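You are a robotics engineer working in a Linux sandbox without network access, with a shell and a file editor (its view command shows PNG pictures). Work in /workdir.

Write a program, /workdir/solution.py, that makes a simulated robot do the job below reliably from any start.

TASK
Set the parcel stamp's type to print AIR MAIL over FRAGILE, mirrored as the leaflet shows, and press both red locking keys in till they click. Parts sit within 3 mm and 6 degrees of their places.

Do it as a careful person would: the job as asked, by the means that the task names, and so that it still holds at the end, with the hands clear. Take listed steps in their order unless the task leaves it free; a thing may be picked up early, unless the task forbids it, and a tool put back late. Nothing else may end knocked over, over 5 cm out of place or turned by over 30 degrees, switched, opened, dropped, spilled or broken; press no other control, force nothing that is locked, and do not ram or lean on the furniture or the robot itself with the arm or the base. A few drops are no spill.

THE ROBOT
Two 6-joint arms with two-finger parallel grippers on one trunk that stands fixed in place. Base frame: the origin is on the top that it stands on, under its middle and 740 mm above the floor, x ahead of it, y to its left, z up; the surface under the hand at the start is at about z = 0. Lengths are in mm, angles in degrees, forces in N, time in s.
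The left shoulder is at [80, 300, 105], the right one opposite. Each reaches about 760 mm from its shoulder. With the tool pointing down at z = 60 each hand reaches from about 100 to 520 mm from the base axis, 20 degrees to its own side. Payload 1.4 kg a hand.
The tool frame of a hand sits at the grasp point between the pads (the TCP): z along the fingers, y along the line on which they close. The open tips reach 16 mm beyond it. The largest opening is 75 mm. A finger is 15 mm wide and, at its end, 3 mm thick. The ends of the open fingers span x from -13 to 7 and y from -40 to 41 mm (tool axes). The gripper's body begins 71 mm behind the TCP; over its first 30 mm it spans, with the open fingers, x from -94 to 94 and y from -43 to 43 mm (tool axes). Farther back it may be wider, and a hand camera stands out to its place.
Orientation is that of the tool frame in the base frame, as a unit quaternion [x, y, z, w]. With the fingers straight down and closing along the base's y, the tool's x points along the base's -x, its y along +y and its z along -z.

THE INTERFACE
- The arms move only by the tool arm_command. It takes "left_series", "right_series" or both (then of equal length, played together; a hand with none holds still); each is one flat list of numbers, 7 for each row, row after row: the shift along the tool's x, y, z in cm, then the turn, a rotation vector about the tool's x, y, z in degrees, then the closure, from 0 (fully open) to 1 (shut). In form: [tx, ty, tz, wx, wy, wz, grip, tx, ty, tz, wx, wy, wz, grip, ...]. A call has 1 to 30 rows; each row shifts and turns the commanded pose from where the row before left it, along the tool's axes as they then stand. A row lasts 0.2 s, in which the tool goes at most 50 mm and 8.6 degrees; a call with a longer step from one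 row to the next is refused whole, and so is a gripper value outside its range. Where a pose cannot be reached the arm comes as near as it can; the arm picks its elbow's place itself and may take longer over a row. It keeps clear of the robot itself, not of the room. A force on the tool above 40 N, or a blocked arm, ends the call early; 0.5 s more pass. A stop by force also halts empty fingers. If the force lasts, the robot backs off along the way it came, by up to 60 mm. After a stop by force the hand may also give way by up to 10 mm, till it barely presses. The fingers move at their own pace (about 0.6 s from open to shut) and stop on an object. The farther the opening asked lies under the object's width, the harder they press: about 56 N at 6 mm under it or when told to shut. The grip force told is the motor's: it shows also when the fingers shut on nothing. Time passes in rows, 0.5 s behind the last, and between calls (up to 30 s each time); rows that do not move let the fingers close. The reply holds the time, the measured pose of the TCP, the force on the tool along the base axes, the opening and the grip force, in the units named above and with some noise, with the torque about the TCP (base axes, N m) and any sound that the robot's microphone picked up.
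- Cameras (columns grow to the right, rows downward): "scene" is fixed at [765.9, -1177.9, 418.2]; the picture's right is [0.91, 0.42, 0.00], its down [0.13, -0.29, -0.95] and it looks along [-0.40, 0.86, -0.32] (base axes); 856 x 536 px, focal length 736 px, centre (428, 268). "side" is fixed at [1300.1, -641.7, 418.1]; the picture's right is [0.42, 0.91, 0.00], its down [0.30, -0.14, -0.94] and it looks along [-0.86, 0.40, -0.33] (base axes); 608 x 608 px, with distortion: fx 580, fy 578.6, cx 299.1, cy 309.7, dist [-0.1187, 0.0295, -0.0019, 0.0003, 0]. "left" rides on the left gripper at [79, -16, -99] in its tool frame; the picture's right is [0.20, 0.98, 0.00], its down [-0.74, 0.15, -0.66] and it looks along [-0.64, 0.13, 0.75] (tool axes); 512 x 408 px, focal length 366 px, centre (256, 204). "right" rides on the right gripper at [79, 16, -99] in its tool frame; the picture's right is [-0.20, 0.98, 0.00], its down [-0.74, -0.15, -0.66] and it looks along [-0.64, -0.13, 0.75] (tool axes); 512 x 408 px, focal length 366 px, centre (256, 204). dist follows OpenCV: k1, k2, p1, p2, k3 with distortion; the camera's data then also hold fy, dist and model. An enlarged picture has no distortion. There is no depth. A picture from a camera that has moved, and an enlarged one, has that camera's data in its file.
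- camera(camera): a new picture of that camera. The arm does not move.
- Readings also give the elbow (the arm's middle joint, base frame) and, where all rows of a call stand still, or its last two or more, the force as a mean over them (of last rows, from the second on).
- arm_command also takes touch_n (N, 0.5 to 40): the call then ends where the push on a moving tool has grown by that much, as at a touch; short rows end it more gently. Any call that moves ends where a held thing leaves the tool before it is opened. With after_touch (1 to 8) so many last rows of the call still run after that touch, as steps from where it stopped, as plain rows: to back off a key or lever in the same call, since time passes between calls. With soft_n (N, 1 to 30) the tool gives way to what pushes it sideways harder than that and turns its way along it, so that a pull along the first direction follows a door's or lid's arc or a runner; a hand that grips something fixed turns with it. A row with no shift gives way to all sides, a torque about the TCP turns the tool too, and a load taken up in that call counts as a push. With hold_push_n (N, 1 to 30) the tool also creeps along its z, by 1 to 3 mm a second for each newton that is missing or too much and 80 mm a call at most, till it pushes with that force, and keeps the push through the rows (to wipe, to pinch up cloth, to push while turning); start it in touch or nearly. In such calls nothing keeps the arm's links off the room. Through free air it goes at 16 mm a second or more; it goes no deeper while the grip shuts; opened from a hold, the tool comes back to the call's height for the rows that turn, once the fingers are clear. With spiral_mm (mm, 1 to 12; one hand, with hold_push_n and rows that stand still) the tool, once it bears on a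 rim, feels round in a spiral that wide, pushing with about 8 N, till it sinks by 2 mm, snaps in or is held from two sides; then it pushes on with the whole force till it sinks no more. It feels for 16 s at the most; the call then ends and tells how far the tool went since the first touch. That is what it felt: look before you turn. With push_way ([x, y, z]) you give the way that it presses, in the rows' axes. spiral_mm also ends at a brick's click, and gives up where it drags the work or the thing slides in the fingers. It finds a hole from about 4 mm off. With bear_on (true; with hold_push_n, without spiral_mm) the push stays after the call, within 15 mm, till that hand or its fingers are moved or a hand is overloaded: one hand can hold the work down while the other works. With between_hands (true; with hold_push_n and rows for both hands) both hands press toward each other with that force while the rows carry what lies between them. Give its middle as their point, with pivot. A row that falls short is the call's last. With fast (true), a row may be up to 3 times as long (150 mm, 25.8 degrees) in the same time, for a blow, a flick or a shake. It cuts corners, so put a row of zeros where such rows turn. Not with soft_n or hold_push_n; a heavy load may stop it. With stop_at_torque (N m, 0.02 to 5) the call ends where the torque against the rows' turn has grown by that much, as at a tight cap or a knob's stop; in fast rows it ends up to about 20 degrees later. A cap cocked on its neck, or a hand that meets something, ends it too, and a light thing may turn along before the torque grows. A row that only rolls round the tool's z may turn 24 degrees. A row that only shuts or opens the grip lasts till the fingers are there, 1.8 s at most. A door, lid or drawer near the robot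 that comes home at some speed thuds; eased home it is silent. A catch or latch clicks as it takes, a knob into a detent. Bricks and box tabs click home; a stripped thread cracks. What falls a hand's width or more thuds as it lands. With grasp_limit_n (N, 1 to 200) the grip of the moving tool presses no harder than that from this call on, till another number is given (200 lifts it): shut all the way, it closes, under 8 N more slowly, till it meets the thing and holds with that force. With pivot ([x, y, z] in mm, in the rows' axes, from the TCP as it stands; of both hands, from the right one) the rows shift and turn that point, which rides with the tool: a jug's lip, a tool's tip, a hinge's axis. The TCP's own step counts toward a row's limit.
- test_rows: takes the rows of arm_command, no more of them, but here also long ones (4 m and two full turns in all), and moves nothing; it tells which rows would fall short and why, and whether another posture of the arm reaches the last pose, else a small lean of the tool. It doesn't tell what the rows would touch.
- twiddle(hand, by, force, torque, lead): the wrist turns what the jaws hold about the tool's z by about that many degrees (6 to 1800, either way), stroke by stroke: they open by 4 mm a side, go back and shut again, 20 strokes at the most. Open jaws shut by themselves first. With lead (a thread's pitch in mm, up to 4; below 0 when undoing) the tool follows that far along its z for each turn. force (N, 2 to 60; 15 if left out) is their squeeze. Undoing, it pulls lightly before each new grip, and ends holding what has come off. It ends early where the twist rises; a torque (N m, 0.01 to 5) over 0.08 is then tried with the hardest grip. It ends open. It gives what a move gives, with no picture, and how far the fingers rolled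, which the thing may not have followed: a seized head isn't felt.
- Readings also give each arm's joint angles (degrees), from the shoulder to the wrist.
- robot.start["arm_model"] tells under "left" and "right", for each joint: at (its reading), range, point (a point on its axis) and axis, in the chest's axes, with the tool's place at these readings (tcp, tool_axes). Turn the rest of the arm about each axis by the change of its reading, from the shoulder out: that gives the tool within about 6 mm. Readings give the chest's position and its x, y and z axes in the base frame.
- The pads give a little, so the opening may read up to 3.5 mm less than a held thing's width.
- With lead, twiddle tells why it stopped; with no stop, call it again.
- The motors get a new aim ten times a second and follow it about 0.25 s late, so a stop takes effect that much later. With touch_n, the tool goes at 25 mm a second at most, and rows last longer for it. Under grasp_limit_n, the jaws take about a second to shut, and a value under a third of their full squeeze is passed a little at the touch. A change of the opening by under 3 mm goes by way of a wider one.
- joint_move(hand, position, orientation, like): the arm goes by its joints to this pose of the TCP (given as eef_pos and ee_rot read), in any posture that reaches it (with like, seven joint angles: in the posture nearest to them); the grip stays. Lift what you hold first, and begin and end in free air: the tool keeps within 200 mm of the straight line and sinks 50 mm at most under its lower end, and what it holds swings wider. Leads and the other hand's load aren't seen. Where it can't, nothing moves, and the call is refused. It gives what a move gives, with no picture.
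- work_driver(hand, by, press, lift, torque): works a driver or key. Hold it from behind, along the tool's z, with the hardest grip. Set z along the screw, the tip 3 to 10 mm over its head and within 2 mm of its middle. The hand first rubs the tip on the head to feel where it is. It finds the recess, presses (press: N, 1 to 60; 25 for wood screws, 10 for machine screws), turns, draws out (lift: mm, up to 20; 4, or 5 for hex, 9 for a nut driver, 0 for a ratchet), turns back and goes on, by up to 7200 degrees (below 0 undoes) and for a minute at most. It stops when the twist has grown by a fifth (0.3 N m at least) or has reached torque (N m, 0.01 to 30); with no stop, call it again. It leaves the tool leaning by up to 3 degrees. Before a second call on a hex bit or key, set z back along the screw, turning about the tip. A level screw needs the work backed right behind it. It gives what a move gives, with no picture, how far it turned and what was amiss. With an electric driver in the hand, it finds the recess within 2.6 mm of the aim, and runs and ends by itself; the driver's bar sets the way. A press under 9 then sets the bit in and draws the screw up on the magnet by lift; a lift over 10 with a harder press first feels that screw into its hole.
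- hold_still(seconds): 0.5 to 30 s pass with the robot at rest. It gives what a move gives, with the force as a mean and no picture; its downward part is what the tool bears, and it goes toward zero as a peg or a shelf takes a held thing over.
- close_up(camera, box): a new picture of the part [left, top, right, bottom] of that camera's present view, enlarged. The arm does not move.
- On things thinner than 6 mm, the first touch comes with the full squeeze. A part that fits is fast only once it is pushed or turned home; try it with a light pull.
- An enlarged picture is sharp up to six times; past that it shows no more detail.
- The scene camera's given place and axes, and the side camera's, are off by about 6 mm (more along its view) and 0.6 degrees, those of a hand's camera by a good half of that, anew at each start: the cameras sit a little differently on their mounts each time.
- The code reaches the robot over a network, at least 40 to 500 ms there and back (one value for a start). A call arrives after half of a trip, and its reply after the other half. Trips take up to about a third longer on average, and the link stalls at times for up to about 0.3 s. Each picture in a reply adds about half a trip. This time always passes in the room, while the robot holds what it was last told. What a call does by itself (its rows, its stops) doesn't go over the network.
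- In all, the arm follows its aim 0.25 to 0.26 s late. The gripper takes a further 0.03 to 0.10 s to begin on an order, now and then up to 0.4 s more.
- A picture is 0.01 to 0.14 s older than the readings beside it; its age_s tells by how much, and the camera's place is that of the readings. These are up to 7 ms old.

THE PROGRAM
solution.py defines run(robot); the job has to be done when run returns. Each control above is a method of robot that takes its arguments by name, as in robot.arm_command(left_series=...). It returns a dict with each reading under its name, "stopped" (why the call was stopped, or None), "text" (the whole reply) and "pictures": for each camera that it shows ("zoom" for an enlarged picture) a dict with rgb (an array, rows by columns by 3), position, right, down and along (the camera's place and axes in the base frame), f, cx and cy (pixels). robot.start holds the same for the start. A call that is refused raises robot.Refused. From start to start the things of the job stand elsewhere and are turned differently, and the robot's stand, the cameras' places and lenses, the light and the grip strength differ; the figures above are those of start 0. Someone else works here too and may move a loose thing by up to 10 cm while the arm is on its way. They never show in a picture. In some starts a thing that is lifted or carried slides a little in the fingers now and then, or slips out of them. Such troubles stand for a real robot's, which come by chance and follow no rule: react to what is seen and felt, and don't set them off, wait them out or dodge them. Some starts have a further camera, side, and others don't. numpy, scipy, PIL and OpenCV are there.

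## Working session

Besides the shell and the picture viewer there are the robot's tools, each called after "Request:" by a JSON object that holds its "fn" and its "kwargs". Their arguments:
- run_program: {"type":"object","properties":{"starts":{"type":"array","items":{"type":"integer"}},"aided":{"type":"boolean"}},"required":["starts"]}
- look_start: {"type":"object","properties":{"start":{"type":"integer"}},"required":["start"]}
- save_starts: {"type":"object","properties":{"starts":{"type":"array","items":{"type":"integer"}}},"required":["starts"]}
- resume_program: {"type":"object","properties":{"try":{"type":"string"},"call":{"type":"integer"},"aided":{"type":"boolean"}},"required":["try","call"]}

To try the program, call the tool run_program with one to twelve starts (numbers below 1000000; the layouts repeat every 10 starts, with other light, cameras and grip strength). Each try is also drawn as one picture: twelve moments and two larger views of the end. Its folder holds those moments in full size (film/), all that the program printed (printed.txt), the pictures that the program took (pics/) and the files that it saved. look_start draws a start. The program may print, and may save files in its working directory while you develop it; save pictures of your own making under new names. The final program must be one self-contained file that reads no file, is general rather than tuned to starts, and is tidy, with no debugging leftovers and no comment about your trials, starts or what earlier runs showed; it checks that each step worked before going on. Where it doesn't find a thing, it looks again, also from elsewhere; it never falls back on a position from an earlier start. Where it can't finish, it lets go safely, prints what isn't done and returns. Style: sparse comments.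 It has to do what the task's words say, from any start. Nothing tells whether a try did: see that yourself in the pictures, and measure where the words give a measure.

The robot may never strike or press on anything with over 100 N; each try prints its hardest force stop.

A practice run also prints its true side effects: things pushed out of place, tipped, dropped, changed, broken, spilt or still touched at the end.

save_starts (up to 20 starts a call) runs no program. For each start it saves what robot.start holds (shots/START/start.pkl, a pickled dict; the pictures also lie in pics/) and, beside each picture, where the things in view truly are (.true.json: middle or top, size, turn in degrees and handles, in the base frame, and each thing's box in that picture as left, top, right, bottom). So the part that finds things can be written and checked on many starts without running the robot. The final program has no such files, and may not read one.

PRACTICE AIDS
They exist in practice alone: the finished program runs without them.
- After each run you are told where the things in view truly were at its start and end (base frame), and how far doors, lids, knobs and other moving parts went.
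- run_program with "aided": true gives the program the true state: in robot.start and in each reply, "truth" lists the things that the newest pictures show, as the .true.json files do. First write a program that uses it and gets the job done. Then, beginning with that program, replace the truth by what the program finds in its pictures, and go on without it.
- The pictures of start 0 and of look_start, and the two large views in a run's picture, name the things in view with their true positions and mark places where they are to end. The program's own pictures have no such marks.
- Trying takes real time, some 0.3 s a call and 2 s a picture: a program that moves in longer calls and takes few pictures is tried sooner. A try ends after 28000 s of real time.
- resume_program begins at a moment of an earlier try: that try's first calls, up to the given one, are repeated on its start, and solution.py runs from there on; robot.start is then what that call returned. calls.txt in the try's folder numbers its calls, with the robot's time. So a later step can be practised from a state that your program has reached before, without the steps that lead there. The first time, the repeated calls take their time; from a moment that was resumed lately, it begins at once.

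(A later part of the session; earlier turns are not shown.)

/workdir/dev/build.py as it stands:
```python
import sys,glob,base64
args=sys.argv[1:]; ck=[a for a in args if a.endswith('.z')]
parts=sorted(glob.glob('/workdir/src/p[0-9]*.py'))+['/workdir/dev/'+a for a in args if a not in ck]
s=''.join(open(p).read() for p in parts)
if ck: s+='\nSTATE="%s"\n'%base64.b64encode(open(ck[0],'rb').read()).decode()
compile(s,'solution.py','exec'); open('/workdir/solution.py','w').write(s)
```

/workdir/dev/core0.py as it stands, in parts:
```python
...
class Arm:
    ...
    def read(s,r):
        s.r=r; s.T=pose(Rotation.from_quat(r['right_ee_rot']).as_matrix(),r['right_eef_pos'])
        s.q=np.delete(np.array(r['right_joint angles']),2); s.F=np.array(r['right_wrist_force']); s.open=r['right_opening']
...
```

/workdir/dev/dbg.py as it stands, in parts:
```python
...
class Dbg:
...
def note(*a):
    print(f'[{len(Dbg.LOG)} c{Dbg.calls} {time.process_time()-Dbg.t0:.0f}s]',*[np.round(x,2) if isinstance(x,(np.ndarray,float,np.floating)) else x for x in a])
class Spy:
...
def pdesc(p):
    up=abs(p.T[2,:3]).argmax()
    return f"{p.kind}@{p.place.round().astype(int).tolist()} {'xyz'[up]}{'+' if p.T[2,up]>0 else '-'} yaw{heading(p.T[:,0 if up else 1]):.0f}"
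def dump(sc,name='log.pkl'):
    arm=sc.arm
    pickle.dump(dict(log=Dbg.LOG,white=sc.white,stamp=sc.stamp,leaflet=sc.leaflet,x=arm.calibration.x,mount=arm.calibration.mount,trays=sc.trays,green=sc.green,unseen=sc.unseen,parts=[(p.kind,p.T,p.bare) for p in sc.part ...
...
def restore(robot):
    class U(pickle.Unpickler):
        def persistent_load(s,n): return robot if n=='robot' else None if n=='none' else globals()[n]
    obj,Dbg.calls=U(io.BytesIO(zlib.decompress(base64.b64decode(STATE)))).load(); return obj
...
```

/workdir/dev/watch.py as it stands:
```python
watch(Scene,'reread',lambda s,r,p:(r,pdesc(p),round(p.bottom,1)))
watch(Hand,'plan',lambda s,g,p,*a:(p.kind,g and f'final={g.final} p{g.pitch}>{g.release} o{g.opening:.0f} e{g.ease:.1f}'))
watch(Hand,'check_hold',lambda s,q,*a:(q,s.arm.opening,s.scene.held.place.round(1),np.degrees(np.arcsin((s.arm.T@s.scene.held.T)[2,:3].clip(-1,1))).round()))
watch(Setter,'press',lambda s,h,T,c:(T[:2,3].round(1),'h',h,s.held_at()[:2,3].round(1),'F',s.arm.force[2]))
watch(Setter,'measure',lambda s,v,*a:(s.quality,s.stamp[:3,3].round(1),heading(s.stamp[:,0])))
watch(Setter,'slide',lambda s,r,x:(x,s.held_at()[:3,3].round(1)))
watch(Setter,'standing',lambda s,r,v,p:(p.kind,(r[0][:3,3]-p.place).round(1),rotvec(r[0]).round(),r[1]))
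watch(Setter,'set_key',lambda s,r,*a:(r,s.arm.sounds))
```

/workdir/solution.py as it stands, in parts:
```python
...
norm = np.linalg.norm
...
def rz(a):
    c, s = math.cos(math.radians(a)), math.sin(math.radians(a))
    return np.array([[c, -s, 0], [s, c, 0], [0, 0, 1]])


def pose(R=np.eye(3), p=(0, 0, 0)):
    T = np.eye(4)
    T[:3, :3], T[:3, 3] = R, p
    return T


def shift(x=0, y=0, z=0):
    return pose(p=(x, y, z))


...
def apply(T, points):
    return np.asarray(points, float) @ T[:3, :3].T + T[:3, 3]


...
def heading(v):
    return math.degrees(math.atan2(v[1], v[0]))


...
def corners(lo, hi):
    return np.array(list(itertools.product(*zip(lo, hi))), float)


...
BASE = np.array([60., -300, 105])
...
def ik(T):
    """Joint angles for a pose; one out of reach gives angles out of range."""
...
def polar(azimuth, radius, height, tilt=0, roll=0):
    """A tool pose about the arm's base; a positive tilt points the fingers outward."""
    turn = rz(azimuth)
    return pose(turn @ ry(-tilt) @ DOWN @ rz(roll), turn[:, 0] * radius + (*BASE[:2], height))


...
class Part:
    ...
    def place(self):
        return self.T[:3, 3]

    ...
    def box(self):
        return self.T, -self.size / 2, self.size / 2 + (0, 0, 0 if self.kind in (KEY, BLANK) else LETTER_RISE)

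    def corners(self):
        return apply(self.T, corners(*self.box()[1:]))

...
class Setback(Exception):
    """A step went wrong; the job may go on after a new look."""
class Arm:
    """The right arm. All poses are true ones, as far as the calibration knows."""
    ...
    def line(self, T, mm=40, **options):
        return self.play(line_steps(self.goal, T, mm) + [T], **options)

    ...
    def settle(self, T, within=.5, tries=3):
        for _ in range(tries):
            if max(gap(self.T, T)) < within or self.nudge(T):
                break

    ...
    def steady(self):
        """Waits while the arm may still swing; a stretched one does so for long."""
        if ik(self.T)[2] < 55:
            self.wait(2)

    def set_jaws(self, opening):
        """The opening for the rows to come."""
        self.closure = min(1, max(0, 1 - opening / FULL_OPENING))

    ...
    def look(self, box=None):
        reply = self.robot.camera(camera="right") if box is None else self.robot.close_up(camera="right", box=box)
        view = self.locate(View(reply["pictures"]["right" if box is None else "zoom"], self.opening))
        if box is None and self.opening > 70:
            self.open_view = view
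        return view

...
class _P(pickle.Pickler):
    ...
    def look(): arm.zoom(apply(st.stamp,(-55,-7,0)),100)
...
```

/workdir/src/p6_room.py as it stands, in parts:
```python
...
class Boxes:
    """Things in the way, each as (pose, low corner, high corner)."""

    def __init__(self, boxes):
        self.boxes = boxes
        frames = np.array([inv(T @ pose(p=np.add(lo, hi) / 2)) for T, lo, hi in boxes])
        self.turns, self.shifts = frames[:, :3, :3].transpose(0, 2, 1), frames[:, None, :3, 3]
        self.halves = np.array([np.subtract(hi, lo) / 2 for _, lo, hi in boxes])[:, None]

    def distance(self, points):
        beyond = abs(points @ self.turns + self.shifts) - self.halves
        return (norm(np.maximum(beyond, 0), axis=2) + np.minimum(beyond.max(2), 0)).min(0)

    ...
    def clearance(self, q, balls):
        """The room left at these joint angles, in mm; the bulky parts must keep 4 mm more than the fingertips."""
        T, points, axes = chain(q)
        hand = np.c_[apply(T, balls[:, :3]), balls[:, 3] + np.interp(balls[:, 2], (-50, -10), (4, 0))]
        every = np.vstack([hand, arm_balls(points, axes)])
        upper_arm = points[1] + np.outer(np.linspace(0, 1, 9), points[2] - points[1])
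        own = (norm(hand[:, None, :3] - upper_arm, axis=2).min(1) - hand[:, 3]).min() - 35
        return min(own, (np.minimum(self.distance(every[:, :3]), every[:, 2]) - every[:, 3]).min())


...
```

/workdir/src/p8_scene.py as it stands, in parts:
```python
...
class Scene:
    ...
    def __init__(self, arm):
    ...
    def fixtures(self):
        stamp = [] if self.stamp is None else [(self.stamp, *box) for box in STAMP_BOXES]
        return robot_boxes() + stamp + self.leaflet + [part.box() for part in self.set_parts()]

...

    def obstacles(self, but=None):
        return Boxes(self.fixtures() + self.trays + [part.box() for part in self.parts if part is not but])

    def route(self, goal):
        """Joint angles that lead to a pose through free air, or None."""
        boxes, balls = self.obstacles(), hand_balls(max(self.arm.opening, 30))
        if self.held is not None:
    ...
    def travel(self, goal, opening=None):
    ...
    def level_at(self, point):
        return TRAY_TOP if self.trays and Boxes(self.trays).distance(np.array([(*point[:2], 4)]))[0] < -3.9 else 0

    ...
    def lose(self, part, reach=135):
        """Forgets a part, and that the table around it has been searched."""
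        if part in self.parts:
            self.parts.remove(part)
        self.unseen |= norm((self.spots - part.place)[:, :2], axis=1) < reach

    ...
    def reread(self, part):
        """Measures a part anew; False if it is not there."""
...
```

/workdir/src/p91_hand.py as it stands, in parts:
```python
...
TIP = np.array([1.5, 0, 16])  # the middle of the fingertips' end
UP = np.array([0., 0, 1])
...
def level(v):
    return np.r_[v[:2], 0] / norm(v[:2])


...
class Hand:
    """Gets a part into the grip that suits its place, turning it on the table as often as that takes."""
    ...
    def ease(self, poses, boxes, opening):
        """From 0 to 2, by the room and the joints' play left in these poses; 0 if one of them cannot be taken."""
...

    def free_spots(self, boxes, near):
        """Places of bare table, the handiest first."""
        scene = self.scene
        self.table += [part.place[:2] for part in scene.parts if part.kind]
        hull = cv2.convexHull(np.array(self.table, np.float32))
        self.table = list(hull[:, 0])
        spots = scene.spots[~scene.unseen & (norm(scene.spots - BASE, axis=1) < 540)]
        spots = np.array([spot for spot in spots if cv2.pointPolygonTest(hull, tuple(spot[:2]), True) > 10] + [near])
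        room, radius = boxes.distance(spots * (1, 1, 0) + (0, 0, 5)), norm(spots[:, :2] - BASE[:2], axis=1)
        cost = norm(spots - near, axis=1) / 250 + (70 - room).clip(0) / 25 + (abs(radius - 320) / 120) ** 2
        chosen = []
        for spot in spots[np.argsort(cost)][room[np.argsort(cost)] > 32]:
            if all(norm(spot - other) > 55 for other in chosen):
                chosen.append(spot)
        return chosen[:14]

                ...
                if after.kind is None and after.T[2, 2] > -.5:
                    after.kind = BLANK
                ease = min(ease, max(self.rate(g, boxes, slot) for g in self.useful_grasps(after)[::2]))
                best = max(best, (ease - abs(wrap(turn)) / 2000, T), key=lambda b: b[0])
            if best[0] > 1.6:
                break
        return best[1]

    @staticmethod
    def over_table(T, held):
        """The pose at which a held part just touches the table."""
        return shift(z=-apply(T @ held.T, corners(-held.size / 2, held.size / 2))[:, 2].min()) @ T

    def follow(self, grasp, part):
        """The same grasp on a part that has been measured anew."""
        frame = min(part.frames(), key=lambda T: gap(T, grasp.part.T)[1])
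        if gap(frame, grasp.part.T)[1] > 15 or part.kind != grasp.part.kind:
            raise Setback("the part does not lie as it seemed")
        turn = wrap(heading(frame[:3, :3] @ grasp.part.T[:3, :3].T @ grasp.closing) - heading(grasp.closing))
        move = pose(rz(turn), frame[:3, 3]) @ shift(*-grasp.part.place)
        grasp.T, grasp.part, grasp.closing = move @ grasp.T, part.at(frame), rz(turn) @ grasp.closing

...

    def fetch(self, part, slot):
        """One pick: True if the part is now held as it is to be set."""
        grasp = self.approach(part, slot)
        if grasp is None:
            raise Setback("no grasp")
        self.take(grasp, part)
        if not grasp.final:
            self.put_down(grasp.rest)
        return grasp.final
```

```bash
cd /workdir/src; python3 - <<'E'
s=open('p6_room.py').read()
s=s.replace('''    def __init__(self, boxes):
        self.boxes = boxes
''','''    def __init__(self, boxes, floor=0.):
        self.boxes, self.floor = boxes, floor
''')
s=s.replace("every[:, 2]) - every[:, 3]).min())","every[:, 2] - self.floor) - every[:, 3]).min())")
open('p6_room.py','w').write(s)
s=open('p8_scene.py').read()
s=s.replace('''    def obstacles(self, but=None):
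        return Boxes(self.fixtures() + self.trays + [part.box() for part in self.parts if part is not but])
''','''    def obstacles(self, but=None):
        """All but one part; the table is taken to be as high as it seems under that one."""
        floor = 0 if but is None else np.clip(but.bottom - self.level_at(but.place), -6, 6)
        trays = [(shift(z=floor) @ T, lo, hi) for T, lo, hi in self.trays]
        return Boxes(self.fixtures() + trays + [part.box() for part in self.parts if part is not but], floor)
''')
open('p8_scene.py','w').write(s)
s=open('p91_hand.py').read()
s=s.replace('''    def fetch(self, part, slot):''','''    def plan_drag(self, part):
        """The pose of the shut hand on a part's top, and the way to draw it to a handier place."""
        boxes, top, best = self.scene.obstacles(part), part.corners()[:, 2].max(), (math.inf, None, None)
        tips, foot = corners((-4, -3, 16), (7, 3, 16)), part.corners() * (1, 1, 0) + (0, 0, part.bottom + 12)
        ways = [rz(turn)[:, 0] * length for turn in range(0, 360, 15) for length in (35, 70)]
        ways = [way for way in ways if boxes.distance(np.vstack([foot + t * way for t in (.2, .4, .6, .8, 1)])).min() > 1.5]
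        for way in sorted(ways, key=lambda way: self.awkwardness((part.place + way)[None], boxes)[0])[:6]:
            for tilt, roll in itertools.product((0, 20, 35, 50, 58, 64, 69), (90, -90, 0)):
                R = polar(heading(part.place - BASE), 0, 0, tilt, roll)[:3, :3]
                heights = tips @ R[2]
                touch = tips[heights < heights.min() + .5].mean(0)
                T = pose(R, (*(part.place - 3 * level(way))[:2], top) - R @ touch)
                if self.ease([shift(z=-4) @ T, shift(*way - 4 * UP) @ T, shift(z=30) @ T], boxes, 0) > 1:
                    return T, way
        raise Setback("the part is out of reach")

    def drag(self, part):
        scene, arm = self.scene, self.arm
        for height in (30, 10):
            T, way = self.plan_drag(part)
            scene.travel(shift(z=height) @ T, 30)
            arm.steady()
            if not scene.reread(part):
                scene.lose(part)
                raise Setback("the part is not where it was")
        T, way = self.plan_drag(part)
        arm.set_jaws(0)
        arm.settle(shift(z=6) @ T, 1.2)
        arm.line(shift(z=-12) @ arm.goal, 4)
        arm.line(shift(*way) @ arm.goal, 5)
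        arm.line(shift(z=35) @ arm.goal, 10)
        part.T = shift(*way) @ part.T

    def fetch(self, part, slot):''')
s=s.replace('''        room, radius = boxes.distance(spots * (1, 1, 0) + (0, 0, 5)), norm(spots[:, :2] - BASE[:2], axis=1)
        cost = norm(spots - near, axis=1) / 250 + (70 - room).clip(0) / 25 + (abs(radius - 320) / 120) ** 2
        chosen = []
        for spot in spots[np.argsort(cost)][room[np.argsort(cost)] > 32]:
''','''        spots = spots[boxes.distance(spots * (1, 1, 0) + (0, 0, 5)) > 32]
        chosen = []
        for spot in spots[np.argsort(norm(spots - near, axis=1) / 250 + self.awkwardness(spots, boxes))]:
''')
s=s.replace('''    def free_spots(self, boxes, near):''','''    @staticmethod
    def awkwardness(spots, boxes):
        room, radius = boxes.distance(spots * (1, 1, 0) + (0, 0, 5)), norm(spots[:, :2] - BASE[:2], axis=1)
        return (70 - room).clip(0) / 25 + ((radius - 320) / 120) ** 2

    def free_spots(self, boxes, near):''')
open('p91_hand.py','w').write(s)
E
cd ../dev; cat > e15.py <<'E'
def run(robot):
    robot=Spy(robot); h=restore(robot); sc=getattr(h,'scene',h); arm=sc.arm; Dbg.LOG=[]; sc.rows=[[],[]]; h=Hand(sc)
    arm.open_view.screen=None; arm.calibration.mount=shift(y=.8)@arm.calibration.mount
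    _line=Arm.line
    def ln(s,T,*a,**k):
        r=_line(s,T,*a,**k); note('   line',r,apply(arm.T,TIP).round(1),apply(arm.goal,TIP).round(1),arm.force.round()); return r
    Arm.line=ln
    try:
        for p in sorted(sc.parts,key=lambda p:-norm(p.place-BASE))[:2]:
            note(pdesc(p)); T,way=h.plan_drag(p); note(ik(T).round(),way)
            h.drag(p); note(pdesc(p)); arm.steady(); arm.look(); sc.reread(p)
    finally: dump(sc)
E
python3 build.py dbg.py watch.py e15.py ../runs/015_start0/ck_0122.z; cat mock.py; export OMP_NUM_THREADS=1; python3 - <<'E'
import sys; sys.path.insert(0,'/workdir')
g={'__name__':'m'}; exec(open('/workdir/solution.py').read(),g)
h=g['restore'](None); sc=getattr(h,'scene',h); sc.rows=[[],[]]; h=g['Hand'](sc)
for p in sorted(sc.parts,key=lambda p:-g['norm'](p.place-g['BASE']))[:3]:
    T,way=h.plan_drag(p); print(g['pdesc'](p),g['ik'](T).round(),way.round())
E
```

```text
import pickle,sys,runpy,numpy as np,copy,os
from scipy.spatial.transform import Rotation as R_
import core0
class Mock:
    class Refused(Exception): pass
    def __init__(s,n=0):
        s.start=pickle.load(open(f'/workdir/shots/{n}/start.pkl','rb')); s.start['truth']=[]
        s.T=core0.pose(R_.from_quat(s.start['right_ee_rot']).as_matrix(),s.start['right_eef_pos']); s.n=0
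    def arm_command(s,right_series=None,left_series=None,**k):
        rows=np.array(right_series or left_series).reshape(-1,7); assert len(rows)<=30
        r=dict(s.start); s.n+=1
        if right_series:
          for w in rows:
            assert np.linalg.norm(w[:3])<=5 and (np.linalg.norm(w[3:6])<=8.6 or not w[:5].any()) and 0<=w[6]<=1,w
            s.T=s.T@core0.pose(core0.rot(w[3:6]),w[:3]*10)
            if not core0.ok(s.T,0): print('unreachable',s.T[:3,3].round(),core0.ik(s.T))
          r['right_opening']=75*(1-w[6])
        r['right_eef_pos']=list(s.T[:3,3]); r['right_ee_rot']=list(R_.from_matrix(s.T[:3,:3]).as_quat()); return r
    def camera(s,camera): return {'pictures':{camera:s.start['pictures'][camera]}}
    def close_up(s,camera,box):
        H,W=s.start['pictures'][camera]['rgb'].shape[:2]; assert 0<=box[0]<box[2]<=W and 0<=box[1]<box[3]<=H,box
        return {'pictures':{'zoom':s.start['pictures'][camera]}}
if __name__=='__main__':
    os.chdir('/tmp'); m=Mock(); runpy.run_path('/workdir/solution.py')['run'](m); print('mock ok',m.n)Traceback (most recent call last):
  File "<stdin>", line 5, in <module>
  File "<string>", line 1540, in plan_drag
m.Setback: the part is out of reach
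```

```bash
cd /workdir; ls; ls src dev runs; wc -l src/*.py; cat src/p1*.py src/p2*.py src/p3*.py
```

```text
dev
pics
runs
shots
solution.py
src
start0
v
dev:
armfit.py
build.py
core0.py
dbg.py
e10.py
e11.py
e12.py
e13.py
e14.py
e15.py
e2.py
e3.py
e4.py
e5.py
e6.py
e7.py
e8.py
e9.py
fing.py
fing2.py
kin0.py
layouts.pkl
lib.py
mock.py
mont.py
ov.py
pics.py
t1.py
t_blk.py
t_cal.py
t_cal2.py
t_cal3.py
t_dims.py
t_far.py
t_font.py
t_foot.py
t_hold.py
t_ins.py
t_ins2.py
t_key.py
t_key2.py
t_key3.py
t_key4.py
t_key5.py
t_lay.py
t_plan.py
t_reach.py
t_read.py
t_shape.py
t_tmp.py
t_z.py
util.py
vis0.py
vis1.py
vis2.py
watch.py

runs:
002_start5
003_start9
004_start0
005_start0
006_start0
006_start5
007_start0
008_start0
009_start0
010_start10
010_start11
010_start12
010_start13
010_start14
010_start15
010_start16
010_start17
010_start18
010_start19
011_start10
011_start11
011_start12
011_start13
011_start14
011_start15
011_start16
011_start17
011_start18
011_start19
012_start22
012_start25
012_start29
013_start22
014_start5
015_start0
016_start0
017_start0
018_start0
019_start0
020_start0

src:
p1_geom.py
p2_kin.py
p3_view.py
p4_stamp.py
p5_parts.py
p6_room.py
p7_arm.py
p8_scene.py
p91_hand.py
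p92_set.py
   71 src/p1_geom.py
   61 src/p2_kin.py
  173 src/p3_view.py
  186 src/p4_stamp.py
  248 src/p5_parts.py
   85 src/p6_room.py
  117 src/p7_arm.py
  320 src/p8_scene.py
  306 src/p91_hand.py
  139 src/p92_set.py
 1706 total
"""Sets a parcel stamp's type to AIR MAIL over FRAGILE and locks both rows, with the right arm."""
import copy
import itertools
import math

import cv2
import numpy as np
from scipy.optimize import least_squares
from scipy.spatial.transform import Rotation

norm = np.linalg.norm


# ---------------------------------------------------------------- geometry

def rot(vector):
    return cv2.Rodrigues(np.radians(np.asarray(vector, float)))[0]


def rotvec(R):
    return np.degrees(Rotation.from_matrix(R[:3, :3]).as_rotvec())


def rx(a):
    c, s = math.cos(math.radians(a)), math.sin(math.radians(a))
    return np.array([[1, 0, 0], [0, c, -s], [0, s, c]])


def ry(a):
    c, s = math.cos(math.radians(a)), math.sin(math.radians(a))
    return np.array([[c, 0, s], [0, 1, 0], [-s, 0, c]])


def rz(a):
    c, s = math.cos(math.radians(a)), math.sin(math.radians(a))
    return np.array([[c, -s, 0], [s, c, 0], [0, 0, 1]])


def pose(R=np.eye(3), p=(0, 0, 0)):
    T = np.eye(4)
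    T[:3, :3], T[:3, 3] = R, p
    return T


def shift(x=0, y=0, z=0):
    return pose(p=(x, y, z))


def inv(T):
    return pose(T[:3, :3].T, -T[:3, :3].T @ T[:3, 3])


def apply(T, points):
    return np.asarray(points, float) @ T[:3, :3].T + T[:3, 3]


def gap(A, B):
    """Distance and angle between two poses."""
    return norm(A[:3, 3] - B[:3, 3]), norm(rotvec(A[:3, :3].T @ B[:3, :3]))


def heading(v):
    return math.degrees(math.atan2(v[1], v[0]))


def wrap(angle, period=360):
    return (angle + period / 2) % period - period / 2


def corners(lo, hi):
    return np.array(list(itertools.product(*zip(lo, hi))), float)


# ---------------------------------------------------------------- the right arm's build

BASE = np.array([60., -300, 105])
LOW = np.array([-148., -88, 30, -88, 2, -118])  # the elbow is straight at 13.8, and unsteady near that
HIGH = np.array([173., 118, 175, 88, 178, 118])
DOWN = np.diag([-1., 1, -1])
UPPER_ARM, FOREARM, WRIST_DROP = 264, np.array([245., 0, 60]), 74
WRIST_TO_TCP = np.array([44, 0, 166.3])
FULL_OPENING = 75


def chain(q):
    """The tool's pose, and a point on each joint's axis with that axis."""
    yaw = rz(q[0])
    shoulder = BASE + 20 * yaw[:, 0]
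    elbow = shoulder + yaw @ ry(q[1])[:, 2] * UPPER_ARM
    knuckle = elbow + yaw @ ry(q[1] + q[2] - 90) @ FOREARM
    pitch = yaw @ ry(q[1] + q[2] + q[3] - 180)
    wrist = knuckle - WRIST_DROP * pitch[:, 2]
    R = pitch @ rx(90 - q[4]) @ rz(-q[5]) @ DOWN
    points = np.array([BASE, shoulder, elbow, knuckle, wrist, wrist])
    axes = np.array([yaw[:, 2], yaw[:, 1], yaw[:, 1], yaw[:, 1], -pitch[:, 0], R[:, 2]])
    return pose(R, wrist + R @ WRIST_TO_TCP), points, axes


def fk(q):
    return chain(q)[0]


def ik(T):
    """Joint angles for a pose; one out of reach gives angles out of range."""
    wrist = T[:3, 3] - T[:3, :3] @ WRIST_TO_TCP - BASE
    q0 = heading(wrist)
    R = rz(-q0) @ T[:3, :3] @ DOWN
    pitch = math.atan2(R[0, 2], R[2, 2])
    r = math.hypot(*wrist[:2]) - 20 + WRIST_DROP * math.sin(pitch)
    z = wrist[2] + WRIST_DROP * math.cos(pitch)

    def angle(a, b, opposite):
        return math.degrees(math.acos(min(1, max(-1, (a * a + b * b - opposite ** 2) / (2 * a * b)))))

    span, forearm = math.hypot(r, z), math.hypot(*FOREARM)
    q1 = heading((z, r)) - angle(UPPER_ARM, span, forearm)
    q2 = 180 - angle(UPPER_ARM, forearm, span) + heading(FOREARM[::2])
    lean = math.degrees(math.asin(min(1, max(-1, R[1, 2]))))
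    return np.array([q0, q1, q2, math.degrees(pitch) + 180 - q1 - q2, 90 + lean, -heading((R[1, 1], R[1, 0]))])


def polar(azimuth, radius, height, tilt=0, roll=0):
    """A tool pose about the arm's base; a positive tilt points the fingers outward."""
    turn = rz(azimuth)
    return pose(turn @ ry(-tilt) @ DOWN @ rz(roll), turn[:, 0] * radius + (*BASE[:2], height))


def finger_hulls(opening):
    tip = [(7, 0, 16), (7, 3, 16), (-4, 0, 16), (-4, 3, 16), (7, 0, -15), (7, 9, -15), (-33, 0, -15), (-33, 4, -15)]
    root = [(7, 0, -15), (7, 9, -15), (-33, 0, -15), (7, 0, -60), (7, 24, -45), (7, 27, -60),
            (-52, 0, -35), (-52, 12, -35), (-94, 0, -51), (-94, 25, -60)]
    return [(np.array(hull) + (0, opening / 2, 0)) * (1, side, 1) for hull in (tip, root) for side in (-1, 1)]


# ---------------------------------------------------------------- pictures and edge fitting

def camera_pose(picture):
    return pose(np.column_stack([picture[k] for k in ("right", "down", "along")]), picture["position"])


def sample(image, uv):
    flat = uv.reshape(-1, 2).astype(np.float32)
    grid = np.vstack([flat, np.zeros((-len(flat) % 1024, 2), np.float32)]).reshape(-1, 1024, 2)
    values = cv2.remap(image, grid, None, cv2.INTER_LINEAR).reshape(-1, *image.shape[2:])
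    return values[:len(flat)].reshape(uv.shape[:-1] + image.shape[2:])


class View:
    """A picture of the hand's camera; T is the camera's pose and `free` marks what nothing known hides."""

    def __init__(self, picture, opening):
        self.f, self.c = picture["f"], np.array([picture["cx"], picture["cy"]]) - .5
        self.told = self.T = camera_pose(picture)
        self.opening = opening
        self.log = np.log(cv2.GaussianBlur(picture["rgb"].astype(np.float32), (0, 0), .8) + 10)
        self.free = np.ones(self.log.shape[:2], np.uint8)
        self.screen = None  # boxes that may stand before what is fitted

    @property
    def eye(self):
        return self.T[:3, 3]

    def project(self, points):
        d = (points - self.eye) @ self.T[:3, :3]
        return self.c + self.f * d[..., :2] / np.maximum(d[..., 2:], 1)

    def on_level(self, uv, z):
        uv = (np.asarray(uv, float) - self.c) / self.f
        ray = np.concatenate([uv, np.ones_like(uv[..., :1])], -1) @ self.T[:3, :3].T
        return self.eye + ray * (z - self.eye[2]) / np.minimum(ray[..., 2:], -1e-3)

    def scale(self, point):
        """Pixels per mm at a point."""
        return self.f / max(1, (point - self.eye) @ self.T[:3, 2])

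    def outline(self, points, grow=0):
        """The mask of the convex hull of some points, grown by so many pixels."""
        mask = np.zeros_like(self.free)
        depth = (points - self.eye) @ self.T[:3, 2] - 10
        ahead, behind = points[depth > 0], points[depth <= 0]
        if len(ahead):
            share = (depth[depth > 0, None] / (depth[depth > 0, None] - depth[depth <= 0]))[..., None]
            cut = (ahead[:, None] + share * (behind - ahead[:, None])).reshape(-1, 3)
            hull = cv2.convexHull(self.project(np.vstack([ahead, cut])).round().astype(np.int32))
            cv2.fillPoly(mask, [hull], 1)
            if grow >= 1:
                cv2.polylines(mask, [hull], True, 1, int(2 * grow))
        return mask

    def hide(self, points, grow=0):
        self.free = self.free & (1 - self.outline(points, grow))

    def sees(self, points):
        return sample(self.free.astype(np.float32), self.project(points)) > .99

    def tint(self, white):
        """Redness, yellowness and brightness of each pixel, against the table's."""
        r, g, b = np.moveaxis(self.log - white, -1, 0)
        return r - g, g - b, g


def dots(edges, step):
    """Points along edges (start, end, way to the darker side if known), with their directions and dark sides."""
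    span = edges[:, 1] - edges[:, 0]
    counts = np.maximum(1, np.round(norm(span, axis=1) / step)).astype(int)
    index = np.repeat(np.arange(len(edges)), counts)
    share = np.concatenate([(np.arange(n) + .5) / n for n in counts])
    along = span / norm(span, axis=1, keepdims=True)
    return edges[index, 0] + share[:, None] * span[index], along[index], edges[index, 2]


def edge_normals(view, points, along, dark):
    uv = view.project(points)
    tangent = view.project(points + along) - uv
    normal = tangent[..., ::-1] * (1, -1) / (norm(tangent, axis=-1, keepdims=True) + 1e-9)
    return uv, normal, np.sign(((view.project(points + dark) - uv) * normal).sum(-1))


class EdgeMap:
    """How well a picture supports edges of given directions, within `slack` pixels."""

    def __init__(self, view, channel, slack, faint=.025):
        self.view = view
        gx, gy = (cv2.GaussianBlur(cv2.Sobel(channel, cv2.CV_32F, i, 1 - i) / 8, (0, 0), .7) for i in (1, 0))
        size = np.sqrt(gx ** 2 + gy ** 2 + faint ** 2)
        gx, gy = gx / size * view.free, gy / size * view.free
        kernel = np.ones((int(slack) | 1,) * 2, np.uint8)
        maps = [np.maximum(math.cos(a) * gx + math.sin(a) * gy, 0) ** 8 for a in np.arange(24) * math.pi / 12]
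        self.maps = np.array([cv2.GaussianBlur(cv2.dilate(m, kernel), (0, 0), slack / 2) for m in maps])

    def support(self, points, along, dark):
        uv, normal, sign = edge_normals(self.view, points, along, dark)
        way = np.round(np.arctan2(normal[..., 1], normal[..., 0]) * 12 / math.pi).astype(int) % 24
        last = np.array(self.view.free.shape[::-1]) - 1
        x, y = np.moveaxis(np.clip(uv.round(), 0, last).astype(int), -1, 0)
        seen = (self.view.free[y, x] > 0) & (x > 0) & (y > 0) & (x < last[0]) & (y < last[1])
        strength = np.maximum(self.maps[way, y, x] * (sign <= 0), self.maps[(way + 12) % 24, y, x] * (sign >= 0))
        return strength * seen, seen


def find_edges(view, points, along, dark, reach, colour=None):
    """For each model point: the nearest good edge across it, its normal, its weight, and whether it is in sight.

    With a colour map, an edge that has a dark side is one where that colour ends, whatever the brightness does."""
    uv, normal, sign = edge_normals(view, points, along, dark)
    steps = np.arange(-math.ceil(reach) - 1, math.ceil(reach) + 1.1, .5)
    tangent = normal[:, ::-1] * (-1, 1)
    strip = (uv[:, None, None] + steps[:, None, None] * normal[:, None, None]
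             + np.linspace(-3, 3, 5)[:, None] * tangent[:, None, None])
    profile = sample(view.log, strip).mean(2)
    seen = sample(view.free.astype(np.float32), strip).min(2) > .99
    change = profile[:, 2:] - profile[:, :-2]
    rise = change.sum(2)
    if colour is not None:
        rise = np.gradient(sample(colour, strip).mean(2), axis=1)[:, 1:-1] + .01 * sign[:, None]
        change[sign != 0] = 2.5 * (change - change.mean(2, keepdims=True))[sign != 0]
    size = norm(change, axis=2) * (seen[:, 2:] & seen[:, :-2])
    left, mid, right, steps = size[:, :-2], size[:, 1:-1], size[:, 2:], steps[2:-2]
    peak = (mid >= left) & (mid > right) & (left * right > 0) & (rise[:, 1:-1] * sign[:, None] <= 0)
    best = (peak * mid / (mid + .1) * np.exp(-(steps / reach) ** 2)).argmax(1)
    left, mid, right, peak = (a[np.arange(len(best)), best] for a in (left, mid, right, peak))
    offset = steps[best] + peak * .25 * (right - left) / np.maximum(2 * mid - left - right, 1e-6)
    seen = seen[:, seen.shape[1] // 2]
    if view.screen:
        seen = seen & ~view.screen.screens(view.eye, points)
    return uv + offset[:, None] * normal, normal, seen * peak * mid ** 2 / (mid ** 2 + .035 ** 2), seen


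class Fit:
    """Moves a model's pose T until its edges lie on a picture's. `doubt` is how far T may be off (mm, degrees)."""

    def __init__(self, view, T, model, reaches, step, doubt, axes=np.eye(3), near=1., colour=None):
        self.view, prior = view, T
        frame = np.kron(np.eye(2), axes)
        stiffness = frame @ np.diag(1 / np.square(doubt)) @ frame.T
        for reach in reaches:
            local, along, dark = dots(model(apply(inv(T), view.eye)), step)
            found, normal, weight, seen = find_edges(
                view, apply(T, local), along @ T[:3, :3].T, dark @ T[:3, :3].T, reach, colour)
            for _ in range(3):
                points = apply(T, local)
                uv = view.project(points)
                miss = ((found - uv) * normal).sum(1)
                slope = np.stack([((view.project(points + e) - uv) * normal).sum(1) for e in np.eye(3) / 100], 1) * 100
                J = np.hstack([slope, np.radians(np.cross(points - T[:3, 3], slope))])
                trust = weight / (near ** 2 * (1 + (miss / (.3 * reach + .2)) ** 2) ** 2)
                self.information = J.T @ (J * trust[:, None])
                move = np.linalg.solve(self.information + stiffness, J.T @ (trust * miss) + stiffness @ twist(T, prior))
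                T = pose(rot(move[3:]) @ T[:3, :3], T[:3, 3] + move[:3])
        self.T, self.along, self.seen = T, along, seen
        self.hits = weight * (abs(miss) < near)

    def quality(self, which=True):
        return (self.hits * which).sum() / max(1, (self.seen & which).sum())


def twist(A, B):
    return np.r_[B[:3, 3] - A[:3, 3], rotvec(B[:3, :3] @ A[:3, :3].T)]


def table_colour(views):
    """The commonest colour that is not wood."""
    pixels = np.vstack([view.log[view.free > 0][::23] for view in views])
    redness = pixels[:, 0] - pixels[:, 2]
    return np.median(pixels[redness < np.percentile(redness, 20) + .25], 0)
```

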